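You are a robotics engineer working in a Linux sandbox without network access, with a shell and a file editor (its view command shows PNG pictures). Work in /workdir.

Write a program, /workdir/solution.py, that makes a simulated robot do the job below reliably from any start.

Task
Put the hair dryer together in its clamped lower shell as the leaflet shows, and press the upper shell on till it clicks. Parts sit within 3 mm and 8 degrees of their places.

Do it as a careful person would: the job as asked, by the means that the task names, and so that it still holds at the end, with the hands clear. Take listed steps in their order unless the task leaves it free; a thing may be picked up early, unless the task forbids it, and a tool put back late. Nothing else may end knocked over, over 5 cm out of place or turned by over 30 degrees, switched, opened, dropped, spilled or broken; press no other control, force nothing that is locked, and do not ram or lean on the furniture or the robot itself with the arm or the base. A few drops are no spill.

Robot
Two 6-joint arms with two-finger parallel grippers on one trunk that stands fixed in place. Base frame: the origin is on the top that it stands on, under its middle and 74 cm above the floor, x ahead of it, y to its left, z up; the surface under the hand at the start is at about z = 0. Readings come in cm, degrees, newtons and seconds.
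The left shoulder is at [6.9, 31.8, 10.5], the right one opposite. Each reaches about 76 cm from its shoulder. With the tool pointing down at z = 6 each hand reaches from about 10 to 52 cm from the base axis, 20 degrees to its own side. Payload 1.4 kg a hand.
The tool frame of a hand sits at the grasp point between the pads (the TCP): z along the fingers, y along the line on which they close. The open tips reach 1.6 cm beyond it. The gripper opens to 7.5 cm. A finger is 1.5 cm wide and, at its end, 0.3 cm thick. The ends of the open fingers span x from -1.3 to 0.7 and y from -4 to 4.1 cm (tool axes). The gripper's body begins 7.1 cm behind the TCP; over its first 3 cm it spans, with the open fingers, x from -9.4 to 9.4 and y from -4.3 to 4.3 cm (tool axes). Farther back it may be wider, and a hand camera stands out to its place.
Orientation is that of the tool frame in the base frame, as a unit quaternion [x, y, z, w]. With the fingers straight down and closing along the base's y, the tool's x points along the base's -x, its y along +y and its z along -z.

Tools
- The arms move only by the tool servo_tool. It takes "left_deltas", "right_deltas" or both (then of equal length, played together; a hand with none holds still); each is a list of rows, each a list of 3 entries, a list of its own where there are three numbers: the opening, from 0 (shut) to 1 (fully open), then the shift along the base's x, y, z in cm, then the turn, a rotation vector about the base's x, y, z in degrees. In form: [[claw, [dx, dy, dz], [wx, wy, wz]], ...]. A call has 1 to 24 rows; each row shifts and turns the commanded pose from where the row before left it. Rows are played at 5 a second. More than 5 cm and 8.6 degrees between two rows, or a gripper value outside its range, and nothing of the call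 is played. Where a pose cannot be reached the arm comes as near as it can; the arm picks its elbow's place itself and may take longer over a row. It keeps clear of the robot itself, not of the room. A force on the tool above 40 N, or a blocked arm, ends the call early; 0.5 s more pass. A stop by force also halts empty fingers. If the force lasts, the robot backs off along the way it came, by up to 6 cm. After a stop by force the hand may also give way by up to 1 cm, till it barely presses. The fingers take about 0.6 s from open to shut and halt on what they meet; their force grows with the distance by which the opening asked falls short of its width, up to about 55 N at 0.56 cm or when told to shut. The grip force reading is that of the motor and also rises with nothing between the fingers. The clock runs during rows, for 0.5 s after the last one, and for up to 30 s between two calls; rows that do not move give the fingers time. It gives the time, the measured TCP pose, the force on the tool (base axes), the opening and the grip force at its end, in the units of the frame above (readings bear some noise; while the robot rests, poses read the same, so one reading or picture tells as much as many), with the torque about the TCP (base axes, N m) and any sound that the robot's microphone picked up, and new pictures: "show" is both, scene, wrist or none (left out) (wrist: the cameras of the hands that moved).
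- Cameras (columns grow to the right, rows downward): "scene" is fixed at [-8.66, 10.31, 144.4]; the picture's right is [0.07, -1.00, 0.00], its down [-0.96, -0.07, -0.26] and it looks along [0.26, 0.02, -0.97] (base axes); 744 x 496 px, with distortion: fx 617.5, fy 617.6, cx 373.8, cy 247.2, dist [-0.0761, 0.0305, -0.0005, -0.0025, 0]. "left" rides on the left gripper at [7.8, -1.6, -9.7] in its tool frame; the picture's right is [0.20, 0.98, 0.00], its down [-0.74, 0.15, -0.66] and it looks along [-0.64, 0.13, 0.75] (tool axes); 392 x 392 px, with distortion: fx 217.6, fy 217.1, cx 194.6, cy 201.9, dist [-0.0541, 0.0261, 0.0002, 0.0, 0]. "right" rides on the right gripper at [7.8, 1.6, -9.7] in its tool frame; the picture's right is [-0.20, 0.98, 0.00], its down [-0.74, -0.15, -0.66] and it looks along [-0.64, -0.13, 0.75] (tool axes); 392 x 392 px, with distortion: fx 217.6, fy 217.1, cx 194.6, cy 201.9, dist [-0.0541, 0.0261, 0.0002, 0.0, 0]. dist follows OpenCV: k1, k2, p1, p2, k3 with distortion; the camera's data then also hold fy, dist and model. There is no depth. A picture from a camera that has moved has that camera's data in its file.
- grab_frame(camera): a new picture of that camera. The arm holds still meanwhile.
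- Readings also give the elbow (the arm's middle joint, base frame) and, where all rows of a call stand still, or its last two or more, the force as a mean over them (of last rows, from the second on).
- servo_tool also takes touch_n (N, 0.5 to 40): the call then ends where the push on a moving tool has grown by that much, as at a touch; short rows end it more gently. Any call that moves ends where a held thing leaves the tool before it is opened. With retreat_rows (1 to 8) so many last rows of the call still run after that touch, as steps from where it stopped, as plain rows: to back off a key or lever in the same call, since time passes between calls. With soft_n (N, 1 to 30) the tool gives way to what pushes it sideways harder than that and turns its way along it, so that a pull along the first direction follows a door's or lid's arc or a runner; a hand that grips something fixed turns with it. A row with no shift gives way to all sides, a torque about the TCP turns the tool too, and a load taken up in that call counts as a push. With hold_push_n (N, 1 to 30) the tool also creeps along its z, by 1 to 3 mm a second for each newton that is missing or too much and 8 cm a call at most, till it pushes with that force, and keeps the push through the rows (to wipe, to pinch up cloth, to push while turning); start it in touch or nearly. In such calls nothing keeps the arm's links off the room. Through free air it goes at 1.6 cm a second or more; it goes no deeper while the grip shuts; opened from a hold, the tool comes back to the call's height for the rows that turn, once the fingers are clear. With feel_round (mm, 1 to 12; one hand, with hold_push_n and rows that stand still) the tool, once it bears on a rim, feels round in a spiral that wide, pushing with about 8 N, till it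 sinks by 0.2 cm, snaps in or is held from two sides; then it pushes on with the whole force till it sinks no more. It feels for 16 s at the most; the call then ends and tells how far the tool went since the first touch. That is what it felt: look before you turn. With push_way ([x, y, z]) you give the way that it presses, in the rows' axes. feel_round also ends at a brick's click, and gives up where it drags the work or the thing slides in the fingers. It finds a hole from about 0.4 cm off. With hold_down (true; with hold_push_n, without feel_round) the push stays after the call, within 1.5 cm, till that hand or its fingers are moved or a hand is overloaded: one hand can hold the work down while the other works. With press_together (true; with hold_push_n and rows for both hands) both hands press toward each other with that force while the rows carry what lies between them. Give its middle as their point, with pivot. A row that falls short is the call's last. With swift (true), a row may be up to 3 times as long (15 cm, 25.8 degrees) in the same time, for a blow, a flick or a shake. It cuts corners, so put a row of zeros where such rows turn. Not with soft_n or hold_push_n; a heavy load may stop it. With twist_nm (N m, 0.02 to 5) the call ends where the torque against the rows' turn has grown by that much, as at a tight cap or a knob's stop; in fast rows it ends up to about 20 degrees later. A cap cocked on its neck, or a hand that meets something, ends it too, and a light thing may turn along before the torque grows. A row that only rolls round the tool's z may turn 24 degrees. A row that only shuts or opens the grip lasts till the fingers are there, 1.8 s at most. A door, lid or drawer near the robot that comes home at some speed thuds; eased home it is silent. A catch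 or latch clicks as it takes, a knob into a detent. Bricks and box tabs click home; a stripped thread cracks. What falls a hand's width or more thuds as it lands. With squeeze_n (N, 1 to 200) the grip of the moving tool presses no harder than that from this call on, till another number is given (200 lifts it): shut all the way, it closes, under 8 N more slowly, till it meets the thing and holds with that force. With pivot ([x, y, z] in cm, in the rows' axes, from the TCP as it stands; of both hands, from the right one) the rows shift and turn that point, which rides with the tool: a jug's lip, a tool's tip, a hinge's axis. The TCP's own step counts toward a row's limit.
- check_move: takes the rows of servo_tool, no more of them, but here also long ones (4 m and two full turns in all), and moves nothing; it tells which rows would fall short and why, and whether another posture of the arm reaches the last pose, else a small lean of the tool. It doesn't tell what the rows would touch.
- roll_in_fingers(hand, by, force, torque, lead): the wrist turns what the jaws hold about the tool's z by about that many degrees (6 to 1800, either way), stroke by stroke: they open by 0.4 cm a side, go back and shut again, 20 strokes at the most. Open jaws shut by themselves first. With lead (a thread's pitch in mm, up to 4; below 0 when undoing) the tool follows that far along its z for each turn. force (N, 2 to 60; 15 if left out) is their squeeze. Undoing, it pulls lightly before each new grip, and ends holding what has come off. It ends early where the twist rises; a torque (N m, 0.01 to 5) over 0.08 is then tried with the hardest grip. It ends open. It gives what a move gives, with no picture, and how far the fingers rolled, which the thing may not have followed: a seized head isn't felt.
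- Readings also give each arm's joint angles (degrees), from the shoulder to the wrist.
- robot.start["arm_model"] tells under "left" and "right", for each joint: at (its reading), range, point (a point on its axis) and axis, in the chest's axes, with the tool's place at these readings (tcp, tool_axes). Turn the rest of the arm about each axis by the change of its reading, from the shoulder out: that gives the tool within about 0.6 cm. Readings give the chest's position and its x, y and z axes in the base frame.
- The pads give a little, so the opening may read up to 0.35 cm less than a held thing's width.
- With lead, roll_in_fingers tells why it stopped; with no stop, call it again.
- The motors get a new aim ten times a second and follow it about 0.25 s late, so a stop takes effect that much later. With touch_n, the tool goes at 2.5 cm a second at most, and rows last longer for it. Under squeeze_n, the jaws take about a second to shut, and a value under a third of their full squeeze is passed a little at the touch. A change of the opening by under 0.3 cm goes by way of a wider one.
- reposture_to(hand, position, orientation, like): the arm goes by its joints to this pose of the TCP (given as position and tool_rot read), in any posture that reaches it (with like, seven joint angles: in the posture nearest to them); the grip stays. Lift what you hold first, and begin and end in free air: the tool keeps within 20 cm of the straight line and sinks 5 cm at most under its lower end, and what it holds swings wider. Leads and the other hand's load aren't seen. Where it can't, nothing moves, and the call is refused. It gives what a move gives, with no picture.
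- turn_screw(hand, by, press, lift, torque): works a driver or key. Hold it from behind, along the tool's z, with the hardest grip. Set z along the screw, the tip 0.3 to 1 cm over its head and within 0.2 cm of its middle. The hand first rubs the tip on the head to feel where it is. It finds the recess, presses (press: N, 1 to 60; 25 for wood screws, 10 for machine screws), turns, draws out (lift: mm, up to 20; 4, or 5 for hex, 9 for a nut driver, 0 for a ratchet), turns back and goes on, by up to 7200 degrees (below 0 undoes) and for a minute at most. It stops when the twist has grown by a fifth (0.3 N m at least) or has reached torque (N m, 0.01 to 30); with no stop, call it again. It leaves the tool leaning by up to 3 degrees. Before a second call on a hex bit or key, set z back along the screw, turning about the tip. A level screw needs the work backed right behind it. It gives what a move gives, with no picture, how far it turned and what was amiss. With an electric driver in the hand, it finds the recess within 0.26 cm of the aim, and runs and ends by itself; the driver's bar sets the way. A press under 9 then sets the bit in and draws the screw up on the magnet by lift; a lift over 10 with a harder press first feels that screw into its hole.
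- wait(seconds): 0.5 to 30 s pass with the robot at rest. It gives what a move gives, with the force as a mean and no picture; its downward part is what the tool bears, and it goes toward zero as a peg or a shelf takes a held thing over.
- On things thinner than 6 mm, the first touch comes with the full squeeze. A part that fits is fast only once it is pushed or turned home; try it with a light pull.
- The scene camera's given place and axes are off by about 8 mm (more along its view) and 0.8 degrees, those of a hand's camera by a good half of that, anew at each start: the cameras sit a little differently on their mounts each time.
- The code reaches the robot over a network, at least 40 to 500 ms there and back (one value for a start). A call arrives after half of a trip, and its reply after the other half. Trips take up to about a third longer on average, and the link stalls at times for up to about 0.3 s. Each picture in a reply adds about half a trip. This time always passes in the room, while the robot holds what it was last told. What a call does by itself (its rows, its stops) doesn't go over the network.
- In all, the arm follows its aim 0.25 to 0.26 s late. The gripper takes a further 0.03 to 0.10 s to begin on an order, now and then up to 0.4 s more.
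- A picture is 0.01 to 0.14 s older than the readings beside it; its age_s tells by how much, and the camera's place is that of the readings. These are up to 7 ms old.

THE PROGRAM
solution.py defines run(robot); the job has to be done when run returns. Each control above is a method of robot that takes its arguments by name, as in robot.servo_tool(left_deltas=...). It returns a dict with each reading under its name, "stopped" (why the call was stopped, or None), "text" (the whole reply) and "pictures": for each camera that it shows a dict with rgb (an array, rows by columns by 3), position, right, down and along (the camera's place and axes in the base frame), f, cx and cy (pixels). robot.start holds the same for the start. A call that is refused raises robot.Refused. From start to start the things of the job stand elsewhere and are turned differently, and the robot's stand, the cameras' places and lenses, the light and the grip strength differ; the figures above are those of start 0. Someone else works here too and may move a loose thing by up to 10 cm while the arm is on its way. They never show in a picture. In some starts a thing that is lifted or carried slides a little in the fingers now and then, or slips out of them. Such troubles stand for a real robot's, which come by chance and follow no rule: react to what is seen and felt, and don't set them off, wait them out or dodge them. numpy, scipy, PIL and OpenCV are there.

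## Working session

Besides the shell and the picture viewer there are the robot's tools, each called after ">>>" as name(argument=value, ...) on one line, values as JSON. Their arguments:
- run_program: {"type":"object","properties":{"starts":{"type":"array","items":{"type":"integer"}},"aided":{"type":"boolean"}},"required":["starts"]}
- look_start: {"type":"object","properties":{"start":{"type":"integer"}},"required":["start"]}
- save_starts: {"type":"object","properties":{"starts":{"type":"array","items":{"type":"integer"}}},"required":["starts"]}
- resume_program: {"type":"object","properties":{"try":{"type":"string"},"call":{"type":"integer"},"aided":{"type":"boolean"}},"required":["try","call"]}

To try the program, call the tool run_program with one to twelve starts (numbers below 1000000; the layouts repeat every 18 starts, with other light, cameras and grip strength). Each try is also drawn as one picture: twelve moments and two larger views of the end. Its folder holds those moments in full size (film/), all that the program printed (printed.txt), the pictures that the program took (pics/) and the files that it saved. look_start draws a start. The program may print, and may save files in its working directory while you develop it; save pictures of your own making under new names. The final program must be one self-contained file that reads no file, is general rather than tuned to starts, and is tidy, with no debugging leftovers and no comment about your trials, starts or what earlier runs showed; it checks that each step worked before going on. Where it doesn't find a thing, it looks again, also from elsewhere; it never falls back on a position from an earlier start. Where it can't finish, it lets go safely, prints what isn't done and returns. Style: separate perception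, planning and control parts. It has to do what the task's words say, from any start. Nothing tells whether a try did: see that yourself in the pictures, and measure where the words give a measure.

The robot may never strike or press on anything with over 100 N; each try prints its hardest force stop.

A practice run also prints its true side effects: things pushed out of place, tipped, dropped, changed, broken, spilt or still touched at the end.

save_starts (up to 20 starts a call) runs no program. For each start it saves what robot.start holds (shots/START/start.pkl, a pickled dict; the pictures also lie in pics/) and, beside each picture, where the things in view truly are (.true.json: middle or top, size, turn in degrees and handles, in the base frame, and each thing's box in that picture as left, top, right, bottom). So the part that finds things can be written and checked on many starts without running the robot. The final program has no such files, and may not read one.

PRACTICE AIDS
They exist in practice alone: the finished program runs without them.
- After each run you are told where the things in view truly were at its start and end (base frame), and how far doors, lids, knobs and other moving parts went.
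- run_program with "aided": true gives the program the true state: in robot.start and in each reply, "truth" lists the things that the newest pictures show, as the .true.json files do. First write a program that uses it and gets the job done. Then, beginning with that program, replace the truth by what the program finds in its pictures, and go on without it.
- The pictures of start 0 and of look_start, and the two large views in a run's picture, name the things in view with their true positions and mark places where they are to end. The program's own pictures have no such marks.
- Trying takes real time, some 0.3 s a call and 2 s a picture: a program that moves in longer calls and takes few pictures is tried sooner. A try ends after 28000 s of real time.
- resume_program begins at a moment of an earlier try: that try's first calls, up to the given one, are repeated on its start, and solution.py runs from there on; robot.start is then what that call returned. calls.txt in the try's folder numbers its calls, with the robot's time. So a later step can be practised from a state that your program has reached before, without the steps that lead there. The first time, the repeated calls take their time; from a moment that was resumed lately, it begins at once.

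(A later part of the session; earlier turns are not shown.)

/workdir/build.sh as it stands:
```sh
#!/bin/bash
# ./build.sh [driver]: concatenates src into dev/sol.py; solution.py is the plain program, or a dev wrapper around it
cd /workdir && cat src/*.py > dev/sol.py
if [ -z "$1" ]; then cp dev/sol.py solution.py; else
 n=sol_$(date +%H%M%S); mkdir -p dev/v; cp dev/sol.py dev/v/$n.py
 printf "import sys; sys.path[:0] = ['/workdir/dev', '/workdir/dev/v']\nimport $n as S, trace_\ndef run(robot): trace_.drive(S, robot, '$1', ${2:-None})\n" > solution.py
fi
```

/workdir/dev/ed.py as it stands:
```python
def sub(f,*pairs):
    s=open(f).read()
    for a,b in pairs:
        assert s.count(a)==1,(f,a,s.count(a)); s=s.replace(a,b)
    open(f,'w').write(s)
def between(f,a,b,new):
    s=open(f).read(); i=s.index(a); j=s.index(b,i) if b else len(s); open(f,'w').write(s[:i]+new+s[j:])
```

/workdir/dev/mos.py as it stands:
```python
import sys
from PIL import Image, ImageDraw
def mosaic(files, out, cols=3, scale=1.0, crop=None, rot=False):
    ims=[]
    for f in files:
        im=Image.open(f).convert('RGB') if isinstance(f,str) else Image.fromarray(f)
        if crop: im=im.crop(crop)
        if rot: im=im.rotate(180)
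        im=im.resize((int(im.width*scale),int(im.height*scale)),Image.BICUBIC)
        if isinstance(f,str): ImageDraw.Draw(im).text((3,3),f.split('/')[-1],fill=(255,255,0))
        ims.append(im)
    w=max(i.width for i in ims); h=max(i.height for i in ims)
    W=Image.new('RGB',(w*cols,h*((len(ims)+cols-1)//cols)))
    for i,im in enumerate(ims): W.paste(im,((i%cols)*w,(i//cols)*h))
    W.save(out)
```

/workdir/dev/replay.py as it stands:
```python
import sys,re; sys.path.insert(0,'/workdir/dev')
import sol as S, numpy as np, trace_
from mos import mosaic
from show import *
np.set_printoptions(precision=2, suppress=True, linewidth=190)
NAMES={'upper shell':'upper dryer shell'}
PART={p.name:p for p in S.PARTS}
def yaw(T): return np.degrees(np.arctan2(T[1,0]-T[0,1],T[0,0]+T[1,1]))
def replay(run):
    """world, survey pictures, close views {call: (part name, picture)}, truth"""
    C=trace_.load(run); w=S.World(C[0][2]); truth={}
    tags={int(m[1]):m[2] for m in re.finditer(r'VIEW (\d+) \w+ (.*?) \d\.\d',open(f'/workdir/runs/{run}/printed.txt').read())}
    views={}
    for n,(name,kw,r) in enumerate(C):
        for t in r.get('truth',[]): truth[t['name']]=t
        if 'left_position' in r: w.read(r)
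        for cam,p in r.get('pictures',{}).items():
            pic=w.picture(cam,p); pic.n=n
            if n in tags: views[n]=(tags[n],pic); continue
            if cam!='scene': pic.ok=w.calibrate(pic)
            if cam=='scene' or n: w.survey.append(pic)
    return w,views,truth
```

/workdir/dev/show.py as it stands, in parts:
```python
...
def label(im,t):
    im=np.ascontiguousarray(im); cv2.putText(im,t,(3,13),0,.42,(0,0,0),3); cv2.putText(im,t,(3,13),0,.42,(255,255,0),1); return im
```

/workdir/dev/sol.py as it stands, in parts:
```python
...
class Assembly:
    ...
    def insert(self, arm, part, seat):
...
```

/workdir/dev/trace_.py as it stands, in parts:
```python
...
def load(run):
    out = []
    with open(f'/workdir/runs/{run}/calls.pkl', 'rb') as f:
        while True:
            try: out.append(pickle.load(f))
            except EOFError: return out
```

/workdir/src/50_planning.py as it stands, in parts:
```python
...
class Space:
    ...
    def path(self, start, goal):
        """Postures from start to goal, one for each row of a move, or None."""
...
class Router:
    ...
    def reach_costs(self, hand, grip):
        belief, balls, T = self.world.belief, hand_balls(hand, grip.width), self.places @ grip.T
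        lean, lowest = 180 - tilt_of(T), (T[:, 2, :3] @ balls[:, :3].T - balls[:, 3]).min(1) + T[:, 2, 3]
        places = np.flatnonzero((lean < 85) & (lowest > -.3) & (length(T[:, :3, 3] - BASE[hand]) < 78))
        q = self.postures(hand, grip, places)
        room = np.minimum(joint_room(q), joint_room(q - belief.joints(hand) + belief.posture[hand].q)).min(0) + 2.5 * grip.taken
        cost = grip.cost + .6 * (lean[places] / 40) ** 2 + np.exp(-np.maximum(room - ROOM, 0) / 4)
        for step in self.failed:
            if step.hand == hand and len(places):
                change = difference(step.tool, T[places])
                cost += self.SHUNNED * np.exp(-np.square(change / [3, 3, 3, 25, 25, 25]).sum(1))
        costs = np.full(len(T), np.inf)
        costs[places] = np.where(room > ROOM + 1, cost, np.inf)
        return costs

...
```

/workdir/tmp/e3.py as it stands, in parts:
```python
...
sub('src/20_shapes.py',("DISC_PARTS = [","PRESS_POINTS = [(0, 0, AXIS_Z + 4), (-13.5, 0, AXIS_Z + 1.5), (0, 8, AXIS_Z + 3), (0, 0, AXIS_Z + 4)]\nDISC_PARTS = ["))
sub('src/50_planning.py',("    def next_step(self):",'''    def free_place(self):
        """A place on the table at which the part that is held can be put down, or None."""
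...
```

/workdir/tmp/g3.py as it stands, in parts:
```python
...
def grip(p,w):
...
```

```bash
cd /workdir && python - <<'E'
import sys; sys.path.insert(0,'dev')
from ed import sub
sub('src/50_planning.py',("cost = grip.cost + .6 * (lean[places] / 40) ** 2 + np.exp","cost = grip.cost + np.where(places < len(self.seats), 1.2, .6) * (lean[places] / 40) ** 2\n        cost += np.exp"))
E
./build.sh job; cat dev/lg.py dev/ins.py | head -60
```

```text
# lg.py RUN FIRST LAST [regex to keep] : compact view of a run's log
import sys,re
run,a,b=sys.argv[1],int(sys.argv[2]),int(sys.argv[3]); keep=sys.argv[4] if len(sys.argv)>4 else '.'
for l in open(f'/workdir/runs/{run}/log.txt'):
    m=re.match(r'\[(\d+)\]',l)
    if m and a<=int(m[1])<=b and re.search(keep,l):
        l=re.sub(r"'size': \[.*?\], |'name': '.*?', |, 'box'.*",'',l); l=re.sub(r'\s+',' ',l).replace('[ ','[').replace(' ]',']'); l=re.sub(r'(?<![\d])0\.(\d)',r'.\1',l); print(l[:200])
# ins.py RUNPREFIX: insertion statistics
import sys,re,glob,collections,numpy as np
np.set_printoptions(precision=2,suppress=True,linewidth=200)
D=collections.defaultdict(list)
for f in sorted(sum((glob.glob(f'/workdir/runs/{p}*/log.txt') for p in sys.argv[1:]),[])):
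    s=re.search(r'start(\d+)',f)[1]; cur=None
    for l in open(f):
        if m:=re.search(r'INSERT (\w+) (.*) t ',l): cur=dict(s=s+m[1][0].upper(),w=0,block=None,last=None,end='?'); D[m[2]].append(cur)
        elif re.search('PICK|PUT_DOWN|PRESS|FIND',l): cur=None
        elif cur and (m:=re.search(r'(lower|wriggle)() \[(.*?)\]',l)):
            v=np.array(m[3].split(),float)
            if m[1]=='wriggle':
                cur['w']+=1
                if cur['block'] is None: cur['block']=cur['last']
            cur['last']=v
        elif cur and 'IN PLACE' in l: cur['end']=re.search(r'(True|False) \[.*?\]',l)[0]
        elif cur and 'SETBACK' in l: cur['end']+=' '+l.split('SETBACK')[1].strip()[-22:]
for k,v in D.items():
    ok=[c for c in v if not c['w'] and c['end'].startswith('True')]
    print(k,len(v),'clean',len(ok),'end',np.mean([c['last'][:3] for c in ok],0) if ok else '','sd',np.std([c['last'][:3] for c in ok],0) if ok else '')
    for c in v:
        if c not in ok if False else (c['w'] or not c['end'].startswith('True')): print('    ',c['s'],'w',c['w'],'block',None if c['block'] is None else c['block'][[0,1,2,5]],'end',None if c['last'] is None else c['last'][[0,1,2,5]],re.sub(r'\s+',' ',c['end']))
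```

>>> run_program(starts=[21,24,29,16,27,26,32,33,35,30], aided=true)

```text
start 21: the program ran to its end; ended at 1402 s after 890 calls; force stops 0; side effects: none; picture: runs/016_start21/film.png
truly, at the start (base frame, cm): nozzle grille middle [31.5, 29.0, 3.0], turned -90.0 degrees; lint filter middle [32.5, 34.0, 4.1], turned -90.0 degrees; intake grille middle [32.5, 39.0, 4.1], turned -90.0 degrees; heater coil middle [58.8, 39.3, 2.6], turned -152.0 degrees; fan motor middle [35.1, 48.3, 3.6], turned -72.0 degrees; cool-air button middle [40.9, 1.4, 1.6], turned 32.0 degrees; heat switch middle [15.3, -42.5, 1.6], turned 168.0 degrees; speed switch middle [55.0, -13.9, 1.6], turned 51.0 degrees; capacitor middle [44.6, -6.9, 1.1], turned -20.0 degrees; cord sleeve middle [41.4, -44.9, 1.2], turned -86.0 degrees; upper dryer shell middle [40.1, -25.5, 2.2], turned -90.0 degrees; leaflet middle [60.4, 10.7, 13.3], turned -91.0 degrees
truly, at the end (base frame, cm): intake grille middle [40.5, 5.2, 5.1], turned -90.0 degrees; cool-air button middle [34.9, 9.4, 5.5], turned 90.0 degrees; heat switch middle [32.6, 9.4, 5.5], turned -90.0 degrees; cord sleeve middle [24.2, 9.4, 5.2], turned -89.0 degrees; upper dryer shell middle [34.1, 13.1, 7.2], turned -90.0 degrees; leaflet middle [60.4, 10.7, 13.3], turned -91.0 degrees
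heater coil: the left hand cannot reach there
speed switch: the speed switch did not go in
speed switch: the speed switch did not go in
capacitor: the capacitor is not where it was
   [866] heard: snap
The hair dryer is assembled and its upper shell has clicked home.
calls 890 cpu 135 s robot time 1401.7 MB 211

start 24: the program ran to its end; ended at 1692 s after 1045 calls; force stops 0; side effects: none; picture: runs/016_start24/film.png
truly, at the start (base frame, cm): nozzle grille middle [31.5, 39.0, 3.0], turned -90.0 degrees; lint filter middle [32.5, 44.0, 4.1], turned -90.0 degrees; intake grille middle [32.5, 49.0, 4.1], turned -90.0 degrees; heater coil middle [32.6, 26.6, 3.2], turned 177.0 degrees; fan motor middle [44.7, 56.8, 3.6], turned 40.0 degrees; cool-air button middle [32.4, -36.4, 1.6], turned -142.0 degrees; heat switch middle [18.3, 21.6, 1.6], turned -144.0 degrees; speed switch middle [27.5, -34.2, 1.6], turned -160.0 degrees; capacitor middle [37.9, 7.6, 1.1], turned -71.0 degrees; cord sleeve middle [15.8, -29.0, 1.2], turned 107.0 degrees; upper dryer shell middle [51.7, -19.1, 2.2], turned -4.0 degrees; clean sled middle [30.0, 91.0, 1.6], turned -90.0 degrees; taped drive lid middle [42.1, 87.0, 2.5], turned -90.0 degrees
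truly, at the end (base frame, cm): cool-air button middle [34.9, 19.4, 5.5], turned 90.0 degrees; heat switch middle [32.6, 19.4, 5.5], turned 91.0 degrees; speed switch middle [30.3, 19.4, 5.5], turned -91.0 degrees; cord sleeve middle [24.3, 19.4, 5.2], turned -89.0 degrees; upper dryer shell middle [34.1, 23.1, 7.2], turned -90.0 degrees; leaflet middle [61.4, 19.3, 13.3], turned -89.0 degrees
fan motor: the fan motor does not sit right
lint filter: the lint filter does not sit right
   [1038] heard: snap
The hair dryer is assembled and its upper shell has clicked home.
calls 1045 cpu 153 s robot time 1691.9 MB 233

start 29: the program ran to its end; ended at 876 s after 633 calls; force stops 0; side effects: none; picture: runs/016_start29/film.png
truly, at the start (base frame, cm): nozzle grille middle [26.5, 44.0, 3.0], turned -90.0 degrees; lint filter middle [27.5, 49.0, 4.1], turned -90.0 degrees; intake grille middle [27.5, 54.0, 4.1], turned -90.0 degrees; heater coil middle [21.1, 62.9, 2.6], turned -4.0 degrees; fan motor middle [31.7, 67.5, 3.6], turned -96.0 degrees; cool-air button middle [33.2, 4.7, 1.6], turned 65.0 degrees; heat switch middle [37.1, 4.7, 1.6], turned 8.0 degrees; speed switch middle [44.7, 28.4, 1.6], turned -129.0 degrees; capacitor middle [31.9, -16.8, 1.4], turned -101.0 degrees; cord sleeve middle [31.6, 10.4, 1.2], turned -153.0 degrees; upper dryer shell middle [51.3, -12.5, 2.1], turned -74.0 degrees; clean sled middle [25.0, 96.0, 1.6], turned -90.0 degrees; taped drive lid middle [37.1, 92.0, 2.5], turned -90.0 degrees
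truly, at the end (base frame, cm): intake grille middle [35.5, 20.0, 5.1], turned -90.0 degrees; cool-air button middle [29.9, 24.4, 5.5], turned 90.0 degrees; heat switch middle [27.6, 24.4, 5.5], turned 90.0 degrees; speed switch middle [25.9, 24.4, 5.5], turned -89.0 degrees; cord sleeve middle [19.2, 24.4, 5.2], turned -90.0 degrees; upper dryer shell middle [29.1, 28.1, 7.2], turned -90.0 degrees; leaflet middle [57.7, 22.0, 13.3], turned -90.0 degrees
heater coil: the heater coil is not where it was
   [627] heard: snap
The hair dryer is assembled and its upper shell has clicked home.
calls 633 cpu 116 s robot time 876.3 MB 211

start 16: the program ran to its end; ended at 1039 s after 692 calls; force stops 0; side effects: none; picture: runs/016_start16/film.png
truly, at the start (base frame, cm): nozzle grille middle [26.5, 34.0, 3.0], turned -90.0 degrees; lint filter middle [27.5, 39.0, 4.1], turned -90.0 degrees; heater coil middle [23.5, 23.8, 3.2], turned -132.0 degrees; fan motor middle [16.5, 48.6, 3.6], turned 1.0 degrees; cool-air button middle [18.9, -27.6, 1.6], turned 151.0 degrees; heat switch middle [22.7, 3.0, 1.6], turned -21.0 degrees; capacitor middle [40.8, 4.7, 1.1], turned -28.0 degrees; upper dryer shell middle [35.1, -20.5, 2.2], turned -90.0 degrees; leaflet middle [56.8, 11.8, 13.3], turned -87.0 degrees
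truly, at the end (base frame, cm): nozzle grille middle [35.5, 26.3, 5.1], turned -90.0 degrees; lint filter middle [35.5, 11.4, 5.1], turned -90.0 degrees; intake grille middle [35.5, 10.0, 5.1], turned -90.0 degrees; heater coil middle [35.5, 22.5, 5.1], turned -90.0 degrees; fan motor middle [35.5, 15.2, 5.1], turned -90.0 degrees; cool-air button middle [30.7, 14.7, 5.6], turned -52.0 degrees; heat switch middle [22.7, 3.0, 1.6], turned -21.0 degrees; capacitor middle [40.8, 4.7, 1.1], turned -28.0 degrees; cord sleeve middle [15.1, -34.3, 1.2], turned 174.0 degrees; upper dryer shell middle [35.1, -20.5, 2.2], turned -90.0 degrees; leaflet middle [56.8, 11.8, 13.3], turned -87.0 degrees
nozzle grille: the nozzle grille did not go in
nozzle grille: the nozzle grille did not go in
cool-air button: the cool-air button does not sit right
cool-air button: the cool-air button was not found
cool-air button: the cool-air button was not found
cool-air button: the cool-air button was not found
cool-air button: the cool-air button was not found
Not done: the cool-air button could not be fitted. Parts that are not in their places: cool-air button, heat switch, speed switch, capacitor, cord sleeve, upper shell.
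calls 692 cpu 136 s robot time 1039.3 MB 345

start 27: the program ran to its end; ended at 1107 s after 1049 calls; force stops 0; side effects: dry nozzle is still touched; picture: runs/016_start27/film.png
truly, at the start (base frame, cm): nozzle grille middle [21.0, 1.5, 3.0], turned 0.0 degrees; lint filter middle [16.0, 2.5, 4.1], turned 0.0 degrees; intake grille middle [11.0, 2.5, 4.1], turned 0.0 degrees; heater coil middle [16.4, 22.8, 2.6], turned 65.0 degrees; fan motor middle [23.1, -13.4, 3.6], turned 96.0 degrees; cool-air button middle [59.3, -17.2, 1.6], turned -42.0 degrees; heat switch middle [44.9, -14.9, 1.6], turned -133.0 degrees; speed switch middle [55.3, 0.0, 1.6], turned 4.0 degrees; capacitor middle [62.3, 9.7, 1.1], turned 115.0 degrees; cord sleeve middle [56.5, 17.9, 1.2], turned 39.0 degrees; upper dryer shell middle [84.9, 15.0, 2.2], turned 136.0 degrees; leaflet middle [43.3, 33.8, 13.3], turned -3.0 degrees
truly, at the end (base frame, cm): nozzle grille middle [35.4, 30.2, 36.4], turned 90.0 degrees; lint filter middle [16.0, 2.5, 4.1], turned 0.0 degrees; intake grille middle [11.0, 2.5, 4.1], turned 0.0 degrees; heater coil middle [31.5, 10.5, 5.8], turned 0.0 degrees; fan motor middle [39.8, 10.5, 5.2], turned 0.0 degrees; cool-air button middle [59.3, -17.2, 1.6], turned -42.0 degrees; heat switch middle [44.9, -14.9, 1.6], turned -133.0 degrees; speed switch middle [55.3, 0.0, 1.6], turned 4.0 degrees; capacitor middle [62.3, 9.7, 1.1], turned 115.0 degrees; cord sleeve middle [56.5, 17.9, 1.2], turned 39.0 degrees; upper dryer shell middle [84.9, 15.0, 2.2], turned 136.0 degrees; leaflet middle [43.3, 33.8, 13.3], turned -3.0 degrees
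nozzle grille: the nozzle grille did not go in
nozzle grille: the nozzle grille did not go in
nozzle grille: the nozzle grille did not go in
nozzle grille: the nozzle grille did not go in
Not done: the nozzle grille could not be fitted. Parts that are not in their places: nozzle grille, lint filter, intake grille, cool-air button, heat switch, speed switch, capacitor, cord sleeve, upper shell.
calls 1049 cpu 68 s robot time 1106.5 MB 222

start 26: the program ran to its end; ended at 988 s after 760 calls; force stops 0; side effects: dry nozzle is still touched; picture: runs/016_start26/film.png
truly, at the start (base frame, cm): nozzle grille middle [31.5, 39.0, 3.0], turned -90.0 degrees; lint filter middle [32.5, 44.0, 4.1], turned -90.0 degrees; intake grille middle [32.5, 49.0, 4.1], turned -90.0 degrees; heater coil middle [57.9, 52.5, 2.6], turned -144.0 degrees; fan motor middle [16.2, 24.5, 3.6], turned -25.0 degrees; cool-air button middle [18.6, 5.1, 1.6], turned -31.0 degrees; heat switch middle [49.1, 8.4, 1.6], turned -74.0 degrees; speed switch middle [35.7, 3.8, 1.6], turned 146.0 degrees; capacitor middle [27.7, -33.2, 1.1], turned 134.0 degrees; cord sleeve middle [23.8, -14.3, 1.2], turned 134.0 degrees; upper dryer shell middle [49.0, -21.7, 2.2], turned 15.0 degrees; clean sled middle [30.0, 91.0, 1.6], turned -90.0 degrees; taped drive lid middle [42.1, 87.0, 2.5], turned -90.0 degrees
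truly, at the end (base frame, cm): nozzle grille middle [34.7, 30.0, 35.3], turned -90.0 degrees; lint filter middle [32.5, 44.0, 4.1], turned -90.0 degrees; intake grille middle [32.5, 49.0, 4.1], turned -90.0 degrees; heater coil middle [40.5, 27.6, 5.1], turned 90.0 degrees; fan motor middle [40.5, 20.0, 5.1], turned -90.0 degrees; cool-air button middle [18.6, 5.1, 1.6], turned -31.0 degrees; heat switch middle [49.1, 8.4, 1.6], turned -74.0 degrees; speed switch middle [35.7, 3.8, 1.6], turned 146.0 degrees; capacitor middle [27.7, -33.2, 1.1], turned 134.0 degrees; cord sleeve middle [23.8, -14.3, 1.2], turned 134.0 degrees; upper dryer shell middle [49.0, -21.7, 2.2], turned 15.0 degrees; leaflet middle [61.7, 20.2, 13.3], turned -90.0 degrees
nozzle grille: the nozzle grille did not go in
nozzle grille: the nozzle grille did not go in
nozzle grille: the nozzle grille did not go in
nozzle grille: the nozzle grille did not go in
Not done: the nozzle grille could not be fitted. Parts that are not in their places: nozzle grille, lint filter, intake grille, cool-air button, heat switch, speed switch, capacitor, cord sleeve, upper shell.
calls 760 cpu 79 s robot time 988.4 MB 211

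start 32: the program ran to its end; ended at 1101 s after 546 calls; force stops 0; side effects: none; picture: runs/016_start32/film.png
truly, at the start (base frame, cm): nozzle grille middle [31.5, 39.0, 3.0], turned -90.0 degrees; lint filter middle [32.5, 44.0, 4.1], turned -90.0 degrees; intake grille middle [32.5, 49.0, 4.1], turned -90.0 degrees; heater coil middle [31.4, 33.6, 3.1], turned -63.0 degrees; fan motor middle [46.8, 62.0, 3.6], turned -112.0 degrees; cool-air button middle [36.7, 1.8, 1.6], turned -44.0 degrees; heat switch middle [22.5, -26.0, 1.6], turned -40.0 degrees; speed switch middle [47.5, -1.0, 1.6], turned -2.0 degrees; capacitor middle [38.7, 10.0, 1.1], turned 148.0 degrees; cord sleeve middle [42.2, -36.5, 1.2], turned 63.0 degrees; upper dryer shell middle [52.6, -19.5, 2.2], turned 79.0 degrees; clean sled middle [30.0, 91.0, 1.6], turned -90.0 degrees; taped drive lid middle [42.1, 87.0, 2.5], turned -90.0 degrees
truly, at the end (base frame, cm): nozzle grille middle [40.5, 31.3, 5.1], turned -90.0 degrees; lint filter middle [40.5, 16.4, 5.1], turned -90.0 degrees; intake grille middle [40.5, 15.1, 5.2], turned -90.0 degrees; heater coil middle [40.5, 27.5, 5.1], turned 90.0 degrees; fan motor middle [40.5, 20.1, 5.1], turned -90.0 degrees; cool-air button middle [34.9, 19.4, 5.5], turned -88.0 degrees; heat switch middle [33.2, 19.4, 5.5], turned -90.0 degrees; speed switch middle [47.5, -1.0, 1.6], turned -2.0 degrees; capacitor middle [38.7, 10.0, 1.1], turned 148.0 degrees; cord sleeve middle [42.2, -36.5, 1.2], turned 63.0 degrees; upper dryer shell middle [52.6, -19.5, 2.2], turned 79.0 degrees; leaflet middle [60.8, 25.6, 13.3], turned -91.0 degrees
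fan motor: the fan motor is not where it was
heat switch: the heat switch does not sit right
heat switch: the heat switch is not where it was
heat switch: the heat switch was not found
heat switch: the heat switch was not found
heat switch: the heat switch was not found
heat switch: the heat switch was not found
Not done: the heat switch could not be fitted. Parts that are not in their places: heat switch, speed switch, capacitor, cord sleeve, upper shell.
calls 546 cpu 162 s robot time 1100.7 MB 340

start 33: the program ran to its end; ended at 1000 s after 715 calls; force stops 0; side effects: none; picture: runs/016_start33/film.png
truly, at the start (base frame, cm): nozzle grille middle [31.5, 39.0, 3.0], turned -90.0 degrees; lint filter middle [32.5, 44.0, 4.1], turned -90.0 degrees; intake grille middle [32.5, 49.0, 4.1], turned -90.0 degrees; heater coil middle [50.0, 18.5, 2.6], turned 64.0 degrees; fan motor middle [25.9, 58.7, 3.6], turned -161.0 degrees; cool-air button middle [17.3, -8.5, 1.6], turned 38.0 degrees; heat switch middle [45.1, -13.8, 1.9], turned -101.0 degrees; capacitor middle [26.3, -16.4, 1.1], turned -69.0 degrees; cord sleeve middle [25.0, 3.4, 1.2], turned -118.0 degrees; upper dryer shell middle [51.2, -29.4, 2.2], turned 94.0 degrees; leaflet middle [62.4, 17.0, 13.3], turned -90.0 degrees
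truly, at the end (base frame, cm): nozzle grille middle [40.5, 31.3, 5.1], turned -90.0 degrees; cool-air button middle [34.9, 19.4, 5.5], turned 90.0 degrees; heat switch middle [33.2, 19.4, 5.5], turned 91.0 degrees; speed switch middle [30.3, 19.4, 5.5], turned 90.0 degrees; cord sleeve middle [24.3, 19.3, 5.2], turned -90.0 degrees; upper dryer shell middle [34.1, 23.1, 7.2], turned -90.0 degrees; leaflet middle [62.4, 17.0, 13.3], turned -90.0 degrees
   [693] heard: snap
The hair dryer is assembled and its upper shell has clicked home.
calls 715 cpu 146 s robot time 1000.0 MB 231

start 35: the program ran to its end; ended at 845 s after 584 calls; force stops 0; side effects: none; picture: runs/016_start35/film.png
truly, at the start (base frame, cm): nozzle grille middle [31.5, 39.0, 3.0], turned -90.0 degrees; lint filter middle [32.5, 44.0, 4.1], turned -90.0 degrees; intake grille middle [32.5, 49.0, 4.1], turned -90.0 degrees; heater coil middle [47.0, 5.3, 2.6], turned -129.0 degrees; fan motor middle [27.3, 27.3, 4.2], turned -107.0 degrees; cool-air button middle [18.1, 11.3, 1.6], turned 126.0 degrees; speed switch middle [15.6, 3.8, 1.6], turned 124.0 degrees; capacitor middle [13.8, 14.3, 1.1], turned 136.0 degrees; cord sleeve middle [23.0, -21.0, 1.2], turned 148.0 degrees; upper dryer shell middle [57.2, -24.4, 1.9], turned -34.0 degrees; leaflet middle [62.6, 18.2, 13.3], turned -90.0 degrees
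truly, at the end (base frame, cm): nozzle grille middle [40.5, 31.3, 5.1], turned -90.0 degrees; cool-air button middle [34.9, 19.5, 5.5], turned -90.0 degrees; heat switch middle [32.6, 19.4, 5.5], turned 90.0 degrees; upper dryer shell middle [34.1, 23.1, 7.2], turned -90.0 degrees; leaflet middle [62.6, 18.2, 13.3], turned -90.0 degrees
   [578] heard: snap
The hair dryer is assembled and its upper shell has clicked home.
calls 584 cpu 121 s robot time 845.2 MB 317

start 30: the program ran to its end; ended at 1415 s after 929 calls; force stops 0; side effects: none; picture: runs/016_start30/film.png
truly, at the start (base frame, cm): nozzle grille middle [31.5, 39.0, 3.0], turned -90.0 degrees; lint filter middle [32.5, 44.0, 4.1], turned -90.0 degrees; intake grille middle [32.5, 49.0, 4.1], turned -90.0 degrees; heater coil middle [55.7, 49.1, 2.6], turned -82.0 degrees; fan motor middle [44.0, 50.6, 4.1], turned -90.0 degrees; cool-air button middle [34.1, 7.8, 1.6], turned -17.0 degrees; heat switch middle [40.2, 9.4, 1.6], turned 33.0 degrees; speed switch middle [43.8, 4.7, 1.6], turned -107.0 degrees; capacitor middle [18.2, 12.5, 1.1], turned -29.0 degrees; cord sleeve middle [18.2, -14.8, 1.2], turned 160.0 degrees; upper dryer shell middle [50.2, -17.8, 2.3], turned -3.0 degrees; clean sled middle [30.0, 91.0, 1.6], turned -90.0 degrees; taped drive lid middle [42.1, 87.0, 2.5], turned -90.0 degrees
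truly, at the end (base frame, cm): cool-air button middle [34.9, 19.4, 5.5], turned 90.0 degrees; heat switch middle [32.6, 19.4, 5.5], turned 90.0 degrees; speed switch middle [30.3, 19.4, 5.5], turned -90.0 degrees; cord sleeve middle [24.3, 19.5, 5.1], turned -177.0 degrees; upper dryer shell middle [34.2, 23.1, 7.2], turned -90.0 degrees; leaflet middle [60.8, 20.3, 13.3], turned -92.0 degrees
capacitor: the capacitor is not where it was
cord sleeve: the cord sleeve did not go in
cord sleeve: the cord sleeve does not sit right
   [902] heard: snap
The hair dryer is assembled and its upper shell has clicked home.
calls 929 cpu 129 s robot time 1414.9 MB 228
```

```bash
cd /workdir; python dev/ins.py 016; grep -h "IN PLACE.*switch" runs/016_start{29,32,33}/log.txt | cut -c1-260; grep -h ROUTE runs/016_start{29,32,33}/log.txt | grep switch
```

```text
heater coil  10 clean 6 end [ 0.02 -0.   -0.08] sd [0.04 0.04 0.08]
     16L w 2 block [-0.05 -0.04  0.48 -0.06] end [ 0.03  0.01 -0.13  0.22] True [ 0.04 0.06 -0.06]
     27L w 1 block [ 0.01 -0.08  0.87 -0.28] end [ 0.14 -0.13  0.1  -0.  ] True [0.03 0.01 0.12]
     30L w 3 block [-0.02  0.01  0.58  0.02] end [ 0.09  0.04 -0.07  0.12] True [ 0.05 0.05 -0.03]
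     33L w 2 block [-0.11  0.02  0.97 -0.08] end [-0.19  0.01  0.11 -0.01] True [-0.21 -0.03 0.16]
fan motor  11 clean 4 end [-0.08  0.    0.06] sd [0.02 0.02 0.05]
     16L w 1 block [-0.2   0.05  1.    0.1 ] end [-0.08 -0.04  0.14 -0.26] True [-0.11 -0.07 0.26]
     21L w 2 block [-0.07  0.06  1.5   0.1 ] end [-0.02 -0.06  0.05  0.03] True [-0.01 -0.02 0.22]
     24L w 1 block [-0.25  0.    0.98  0.06] end [-0.12 -0.04  0.07 -0.22] False [-0.11 -0.17 0.28] tor does not sit right
     26L w 2 block [-0.24  0.04  0.98  0.1 ] end [-0.12  0.01  0.08 -0.22] True [-0.12 -0.16 0.27]
     27L w 1 block [-0.   -0.06  1.33 -0.  ] end [ 0.03 -0.12 -0.03  0.11] True [-0.01 0.01 0.12]
     30L w 1 block [-0.13 -0.01  0.96 -0.03] end [-0.01  0.02  0.08 -0.17] True [-0.02 -0.13 0.18]
     33L w 2 block [-0.02  0.01  1.51  0.02] end [-0.06  0.03 -0.03  0.06] True [-0.05 -0.07 0.15]
nozzle grille  18 clean 7 end [ 0.03  0.02 -0.14] sd [0.01 0.02 0.05]
     16L w 9 block [-0.06  0.02  0.37  0.1 ] end [-0.05 -0.01  0.43 -0.13] ? e grille did not go in
     16L w 9 block [-0.03 -0.    0.48  0.01] end [-0.13 -0.03  0.41  0.03] ? e grille did not go in
     16L w 6 block [-0.08  0.01  0.33 -0.08] end [-0.05  0.02  0.2  -0.01] True [-0.01 0.1 0.23]
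     26L w 9 block [ 0.04  0.02  0.64 -0.04] end [0.03 0.01 0.7  0.08] ? e grille did not go in
     26L w 9 block [0.05 0.01 0.71 0.17] end [ 0.11 -0.03  0.86  0.02] ? e grille did not go in
     26L w 9 block [-0.07 -0.02  0.78 -0.12] end [ 0.01 -0.02  0.72 -0.06] ? e grille did not go in
     26L w 9 block [0.12 0.   0.7  0.08] end [ 0.08  0.04  0.71 -0.11] ? e grille did not go in
     27L w 9 block [ 0.04 -0.75  0.71  0.16] end [-0.05 -0.43  0.54 -0.21] ? e grille did not go in
     27L w 9 block [ 0.04 -0.4   0.71 -0.01] end [ 0.01 -0.5   0.79  0.02] ? e grille did not go in
     27L w 9 block [-0.62 -0.09 -0.98 -0.11] end [-0.68  0.06 -0.96 -0.1 ] ? e grille did not go in
     27L w 9 block [-0.67  0.26 -1.    0.06] end [-0.64  0.   -0.98  0.06] ? e grille did not go in
lint filter  9 clean 8 end [-0.02 -0.   -0.03] sd [0.03 0.03 0.08]
     24L w 0 block None end [0.01 0.02 0.13 0.12] False [ 0.01 -0.08 0.45] ter does not sit right
intake grille  8 clean 7 end [-0.04 -0.01 -0.04] sd [0.04 0.03 0.05]
     16L w 1 block [-0.04 -0.06  0.7  -0.13] end [-0.09 -0.02 -0.13  0.  ] True [-0.09 -0.09 0.02]
cool-air button  8 clean 7 end [ 0.07 -0.02 -0.14] sd [0.03 0.03 0.05]
     16R w 0 block None end [-0.08  0.14  0.18  0.23] ? ton does not sit right
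heat switch  7 clean 6 end [ 0.03  0.   -0.07] sd [0.03 0.03 0.07]
     32L w 0 block None end [-0.    0.01  0.03  0.12] False [0.24 0.03 0.26] tch does not sit right
speed switch  8 clean 4 end [ 0.05 -0.02 -0.12] sd [0.02 0.01 0.07]
     21R w 9 block [0.02 0.12 0.53 0.01] end [-0.04  0.03  0.37  0.04] ? d switch did not go in
     21R w 9 block [-0.    0.02  0.48 -0.08] end [-0.09  0.04  0.33 -0.  ] ? d switch did not go in
     24R w 9 block [-0.05 -0.01  0.68 -0.02] end [ 0.06  0.14  0.3  -0.09] True [ 0. -0.13 0. ]
     29L w 3 block [ 0.01 -0.01  0.23 -0.08] end [-0.01  0.03  0.21 -0.51] True [-0.02 -0.05 0.22]
capacitor  6 clean 4 end [ 0.06 -0.08 -0.16] sd [0.06 0.07 0.12]
     24L w 1 block [-0.07 -0.02  0.35  0.07] end [ 0.16 -0.04 -0.29 -0.24] True [ 0.05 -0.01 -0.2 ]
     33L w 1 block [-0.05 -0.03  0.3   0.16] end [ 0.03 -0.16 -0.28 -0.04] True [ 0.06 -0.12 -0.17]
cord sleeve  8 clean 2 end [ 0.07 -0.04  0.13] sd [0.01 0.02 0.01]
     21R w 3 block [-0.02  0.04  0.96 -0.24] end [0.13 0.06 0.11 0.04] True [-0.03 -0. -0.04]
     24L w 9 block [-0.02  0.01  0.83 -0.09] end [ 0.14 -0.05  0.   -0.1 ] True [ 0.03 0.08 -0.07]
     30L w 9 block [-0.01  0.03  0.84  0.1 ] end [ 0.21  0.11  0.16 -0.03] ? d sleeve did not go in
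     30L w 9 block [0.04 0.01 0.86 0.03] end [ 0.17  0.1   0.19 -0.07] ? eve does not sit right
     30L w 3 block [ 0.   -0.02  0.84 -0.17] end [ 0.04 -0.09 -0.27  0.01] True [ 0.1 0.02 -0.14]
     33L w 1 block [-0.01 -0.04  0.95  0.04] end [ 0.08 -0.03 -0.02 -0.18] False [-0.29 -0.14 0.23]
upper shell  6 clean 6 end [ 0.05 -0.01 -0.02] sd [0.03 0.02 0.07]
[349] IN PLACE? heat switch True [-0.01  0.01  0.01] [0.02 0.83] truth {'name': 'heat switch', 'centre': [27.6, 24.4, 5.5], 'size': [2.2, 1.4, 3.1], 'yaw': 90.0, 'tilt': 0, 'foot_top_z': [4.0, 7.1]}
[416] IN PLACE? speed switch True [-0.02 -0.05  0.22] [0.18 1.1 ] truth {'name': 'speed switch', 'centre': [25.9, 24.4, 5.5], 'size': [2.2, 1.4, 3.1], 'yaw': -89.0, 'tilt': 46, 'foot_top_z': [3.9, 7.0]}
[517] IN PLACE? heat switch True [ 0.03  0.05 -0.06] [0.07 1.31] truth {'name': 'heat switch', 'centre': [27.6, 24.4, 5.5], 'size': [2.2, 1.4, 3.1], 'yaw': 90.0, 'tilt': 0, 'foot_top_z': [4.0, 7.1]}
[521] IN PLACE? speed switch True [ 0.04 -0.04  0.23] [0.18 0.59] truth {'name': 'speed switch', 'centre': [25.9, 24.4, 5.5], 'size': [2.2, 1.4, 3.1], 'yaw': -89.0, 'tilt': 46, 'foot_top_z': [3.9, 7.0]}
[448] IN PLACE? heat switch False [0.24 0.03 0.26] [0.31 5.51] truth {'name': 'heat switch', 'centre': [33.2, 19.4, 5.5], 'size': [2.2, 1.4, 3.1], 'yaw': -90.0, 'tilt': 43, 'foot_top_z': [3.9, 7.1]}
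[456] IN PLACE? heat switch False [ 0.15 -0.03  0.38] [0.32 6.27] truth {'name': 'heat switch', 'centre': [33.2, 19.4, 5.5], 'size': [2.2, 1.4, 3.1], 'yaw': -90.0, 'tilt': 43, 'foot_top_z': [3.9, 7.1]}
[453] IN PLACE? heat switch True [ 0.09 -0.    0.13] [0.13 0.28] truth {'name': 'heat switch', 'centre': [33.2, 19.4, 5.5], 'size': [2.2, 1.4, 3.1], 'yaw': 91.0, 'tilt': 47, 'foot_top_z': [3.9, 7.0]}
[494] IN PLACE? speed switch True [-0.01 -0.04 -0.07] [0.07 0.6 ] truth {'name': 'speed switch', 'centre': [30.3, 19.4, 5.5], 'size': [2.2, 1.4, 3.1], 'yaw': 90.0, 'tilt': 0, 'foot_top_z': [4.0, 7.1]}
[598] IN PLACE? heat switch True [ 0.03 -0.02  0.19] [0.15 1.17] truth {'name': 'heat switch', 'centre': [33.2, 19.4, 5.5], 'size': [2.2, 1.4, 3.1], 'yaw': 91.0, 'tilt': 47, 'foot_top_z': [3.9, 7.0]}
[598] IN PLACE? speed switch True [-0.03 -0.06 -0.06] [0.08 0.75] truth {'name': 'speed switch', 'centre': [30.3, 19.4, 5.5], 'size': [2.2, 1.4, 3.1], 'yaw': 90.0, 'tilt': 0, 'foot_top_z': [4.0, 7.1]}
[309] ROUTE heat switch left lean0 w2.2 to [27. 25.] 0.2 (0s)
[321] ROUTE heat switch left lean0 w2.2 to [27. 25.] 0.1 (0s)
[353] ROUTE speed switch left lean10 w2.2 to [24. 25.] 0.5 (0s)
[371] ROUTE speed switch left lean6 w2.2 to [24. 25.] 0.4 (0s)
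[375] ROUTE heat switch right lean0 w2.2 to [25. -5.] > left lean0 w2.2 to [33. 19.] 2.3 (0s)
[389] ROUTE heat switch right lean0 w2.2 to [25. -5.] > left lean0 w2.2 to [33. 19.] 2.3 (0s)
[409] ROUTE heat switch left lean0 w2.2 to [33. 19.] 0.2 (0s)
[422] ROUTE heat switch left lean0 w2.2 to [33. 19.] 0.3 (0s)
[456] ROUTE heat switch left lean0 w1.4 to [33. 19.] 1.1 (0s)
[383] ROUTE heat switch right lean10 w2.2 to [15. 10.] > left lean0 w2.2 to [32. 20.] 2.4 (0s)
[395] ROUTE heat switch right lean9 w2.2 to [15. 10.] > left lean0 w2.2 to [32. 20.] 2.4 (0s)
[414] ROUTE heat switch left lean0 w2.2 to [32. 20.] 0.2 (0s)
[428] ROUTE heat switch left lean0 w2.2 to [32. 20.] 0.1 (0s)
[457] ROUTE speed switch left lean0 w2.2 to [30. 20.] 0.2 (0s)
[469] ROUTE speed switch left lean2 w2.2 to [30. 20.] 0.1 (0s)
```

```bash
cd /workdir && cat tmp/v1.py dev/tv.py; python dev/lg.py 016_start33 414 456
```

```text
# v1.py RUN n1 n2 ...: plain pictures of those calls
import sys; sys.path.insert(0,'dev')
from replay import *
C=trace_.load(sys.argv[1]); ims=[]
for n in map(int,sys.argv[2:]):
    for cam,d in C[n][2]['pictures'].items(): ims.append(label(cv2.resize(d['rgb'],(392,392) if cam!='scene' else (588,392)),f'{n}'))
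mosaic(ims,'/workdir/tmp/a.png',cols=min(4,len(ims)))
# tv.py RUN FIRST LAST [name filter]: overlays of the tracked things
import sys,pickle; sys.path.insert(0,'/workdir/dev')
from replay import *
run,a,b=sys.argv[1],int(sys.argv[2]),int(sys.argv[3]); flt=sys.argv[4] if len(sys.argv)>4 else ''; zoom=len(sys.argv)>5
C=trace_.load(run); TH={t.name:t for t in S.PARTS+[S.RACK,S.LEAFLET,S.LOWER_SHELL]}; by={}
with open(f'/workdir/runs/{run}/tracks.pkl','rb') as f:
    while True:
        try: n,cam,name,T0,T1,q=pickle.load(f)
        except EOFError: break
        if a<=n<=b: by.setdefault((n,cam),{})[name]=(T1,q)
ims=[]
for n in range(a,min(b+1,len(C))):
  for cam,data in C[n][2].get('pictures',{}).items():
    d=by.get((n,cam),{}); sel=[k for k in d if flt in k]
    if flt and not sel: continue
    pic=S.Picture(cam,data,np.zeros(3)); pic.pose=np.eye(4); bodies=[(TH[k].mesh,T) for k,(T,q) in d.items()]
    if zoom:
        th=TH[sel[0]]; P=th.middle(d[sel[0]][0]); r=min(190,pic.lens.focal[0]*max(th.mesh.radius,2.6)/P[2]*1.3); im=overlay(S,pic,bodies,int(np.ceil(200/r)),crop=(pic.lens.project(P),r))
        im=cv2.resize(im,(400,400),interpolation=cv2.INTER_AREA)
    else: im=cv2.resize(overlay(S,pic,bodies,1),(480,480) if cam!='scene' else (480,320))
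    ims.append(label(im,f'{n} '+' '.join('%s:%s'%(k[:5],'%.2f'%q if q else 'X') for k,(T,q) in d.items())))
mosaic(ims[:8],'/workdir/tmp/a.png',cols=min(4,len(ims)))
[414] track 414 heat switch q.88 c.88 e.58 n88 d[-.01 -.02 -.01 -.35 -.19 .13] at [14.68 10.25 1.8] y120 err [-.02 .05 .2] y1 (t0) 
[414] ROUTE heat switch left lean0 w2.2 to [32. 20.] .2 (0s) 
[416] PICK left heat switch t 593.6 
[418] settle [-.07 .01 .5 -.57 -.1 .24] F [.8 .2 1.2] o 4.38 
[419] settle [-.13 .12 .12 .16 .18 .28] F [-.8 0. .2] o 4.38 
[420] track 420 lower shell q.81 c.81 e.54 n339 d[-.07 -.2 -.12 -.12 .15 -.06] 
[420] track 420 heat switch q1.02 c.88 e.80 n63 d[-.48 .07 -.08 -.72 -.54 -.06] at [14.28 10.4 1.73] y120 err [-.42 .2 .13] y1 (t0) 
[421] settle [.03 -.04 .23 -.14 .02 .14] F [-.1 -.5 .9] o 4.38 
[422] settle [.01 0. .11 -.14 .02 .14] F [.3 .3 .8] o 4.38 
[423] track 423 heat switch q1.00 c.89 e.76 n82 d[-0. -.06 -.02 -.18 -.03 .21] at [14.27 10.38 1.7] y121 err [-.43 .18 .1] y2 (t0) 
[424] settle [-.03 -.04 .13 .01 .05 -.08] F [-.8 1.3 1.1] o 4.38 
[425] settle [-.06 .03 .04 .07 .14 -.11] F [0. .1 .7] o 4.38 
[426] opening left .00 -> 2.1 grip 31.5 
[428] track 428 heat switch q.82 c.88 e.51 n73 d[.02 .02 .01 .32 -.02 -.02] at [14.14 10.75 4.69] y120 err [-.36 .15 .19] y1 (t1) loc [-.11 .02 -.14 -.18 .26 .01] 
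[428] ROUTE heat switch left lean0 w2.2 to [32. 20.] .1 (0s) 
[428] INSERT left heat switch t None 
[430] track 430 lower shell q1.00 c.86 e.78 n683 d[-.05 -.07 -.04 -.11 .1 -.02] 
[430] track 430 rack q1.17 c.96 e.96 n310 d[-0. -.01 -.09 -.11 .08 0.] 
[430] track 430 heat switch q.79 c.87 e.48 n74 d[-.02 -0. .02 -.07 .2 .02] at [32.06 20.02 9.65] y-180 err [-.24 .62 -.15] y1 (t1) loc [-.1 .02 -.15 -.11 .46 -.01] 
[431] settle [-.07 .1 .58 -.13 -.58 -.14] F [1.8 -1.7 2.] o 2.1 
[432] settle [-.03 .11 .31 -.01 -.35 .2] F [.2 1.2 .5] o 2.1 
[433] settle [-.03 .08 .12 .01 -.12 .03] F [.2 .3 1.3] o 2.1 
[434] line_up [-.04 .06 2.08 .01 -.12 .06] F [-1.6 .6 0.] o 2.1 
[435] line_up [.03 .02 1.97 -.01 -.34 .13] F [.4 .2 1.1] o 2.1 
[436] line_up [.06 .01 1.69 -0. -.23 .11] F [.3 .6 1.6] o 2.1 
[437] line_up [-.01 .02 1.51 .11 0. .05] F [-.8 .9 -.1] o 2.1 
[438] track 438 lower shell q1.02 c.89 e.79 n678 d[-.1 -.03 -.03 -.01 .16 -.05] 
[438] track 438 heat switch q.87 c.90 e.57 n76 d[-.18 -0. .21 -0. -2.74 -.02] at [32.05 20.06 7.29] y-179 err [-.45 .56 .09] y1 (t1) loc [.18 .02 -.36 -.06 -2.27 .01] 
[439] line_up [-.36 -.07 1.37 .3 .56 .05] F [-4.6 1.5 -1.7] o 2.1 
[440] line_up [.13 -.1 1.02 .07 -.16 .18] F [.8 -.2 0.] o 2.1 
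[441] line_up [.05 -.03 .83 .17 .07 .17] F [.6 -1.4 .2] o 2.1 
[442] line_up [.1 -.04 .77 .07 -.05 .18] F [-.2 -1.2 1.2] o 2.1 
[443] line_up [-0. 0. .62 .17 .08 .19] F [-.2 .2 -.2] o 2.1 
[444] lower [-.01 .03 .37 .05 .09 -.06] F [-.9 -.9 .3] o 2.1 
[445] lower [-.04 .04 .06 .15 .1 -.01] F [-.1 .1 1.6] o 2.1 
[446] lower [-.01 .03 -.01 .14 .1 -.02] F [-.7 -.9 3.] o 2.1 
[447] lower [-.01 .02 -.02 .04 .11 -.15] F [1. -.5 6.1] o 2.1 
[448] lower [-.01 .02 -.05 .04 .1 -.15] F [3.5 -1.3 9.2] o 2.1 
[450] opening left 2.70 -> 2.41 grip .2 
[451] opening left 2.36 -> 2.41 grip .0 
[453] track 453 lower shell q.99 c.88 e.75 n677 d[-.17 0. -.07 .03 .29 -.05] 
[453] track 453 rack q1.19 c.98 e.97 n297 d[.01 -0. -0. -.01 .01 -.02] 
[453] track 453 heat switch q.68 c.80 e.39 n58 d[.08 -.04 .12 .11 -.09 -.02] at [32.26 20. 5.69] y-179 err [-.94 .6 .19] y-0 (t47) 
[453] IN PLACE? heat switch True [.09 -0. .13] [.13 .28] truth {'centre': [33.2, 19.4, 5.5], 'yaw': 91.0, 'tilt': 47, 'foot_top_z': [3.9, 7.0]} 
[453] FIND speed switch t None 
[455] track 455 lower shell q.94 c.86 e.69 n597 d[-.09 -.06 -.06 -.09 .17 .04] 
[455] recognise speed switch [455] q1.08 at [25.52 9.81 1.55] y20 err [-.28 .41 -.05] y1 (t0) 0s 
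```

```bash
cd /workdir && rm -f tmp/a.png && cat > tmp/v2.py <<'E'
# v2.py RUN x0 y0 x1 y1 n1 n2 ...: zoomed crops
import sys; sys.path.insert(0,'dev')
from replay import *
C=trace_.load(sys.argv[1]); x0,y0,x1,y1=map(int,sys.argv[2:6]); ims=[]
for n in map(int,sys.argv[6:]):
    for cam,d in C[n][2]['pictures'].items(): ims.append(label(cv2.resize(d['rgb'][y0:y1,x0:x1],(400,int(400*(y1-y0)/(x1-x0))),interpolation=cv2.INTER_CUBIC),f'{n}'))
mosaic(ims,'/workdir/tmp/a.png',cols=min(4,len(ims)))
E
python tmp/v2.py 016_start33 130 120 280 270 430 438 453 494; python - <<'E'
import sys; sys.path.insert(0,'/workdir/dev')
import trace_
C=trace_.load('016_start33')
for n in range(447,454):
    name,kw,r=C[n]; print(n,name,[ (round(x[0]*7.5,2),[round(v,2) for v in x[1]]) for x in kw.get('left_deltas',[])][:3],r.get('left_position'),r.get('left_force'),r.get('left_opening'),r.get('left_grasp_force'),[ (t['centre'],t['tilt']) for t in r.get('truth',[]) if 'heat s' in t['name']])
E
```

```text
447 servo_tool [(0.0, [0.01, -0.01, -0.3])] [32.82, 19.09, 6.44] [1.0, -0.5, 6.1] 2.1 32.1 [([32.7, 19.4, 5.5], 3)]
448 servo_tool [(0.0, [0.01, -0.0, -0.3])] [32.82, 19.09, 6.41] [3.5, -1.3, 9.2] 2.1 31.5 [([32.7, 19.4, 5.5], 3)]
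449 servo_tool [(0.0, [-0.02, 0.02, 0.83])] [32.79, 19.1, 6.47] [-0.6, -1.3, 2.2] 2.1 32.4 [([32.7, 19.4, 5.5], 3)]
450 servo_tool [(2.7, [0.0, 0.0, 0.0]), (2.7, [0.0, 0.0, 0.0])] [32.8, 19.11, 6.48] [-0.8, -0.7, 2.7] 2.41 0.2 [([32.6, 19.4, 5.5], 0)]
451 servo_tool [(2.36, [0.0, 0.0, 0.0]), (2.36, [0.0, 0.0, 0.0])] [32.82, 19.12, 6.48] [-0.8, 0.1, 4.9] 2.41 0.0 [([32.6, 19.4, 5.5], 0)]
452 servo_tool [(2.36, [-0.01, 0.03, 0.57]), (2.36, [-0.01, 0.0, 0.5]), (2.36, [-0.01, 0.0, 0.5])] [32.62, 19.2, 9.26] [-0.8, 0.3, -1.3] 2.33 0.0 [([33.2, 19.4, 5.5], 47)]
453 grab_frame [] None None None None [([33.2, 19.4, 5.5], 47)]
```

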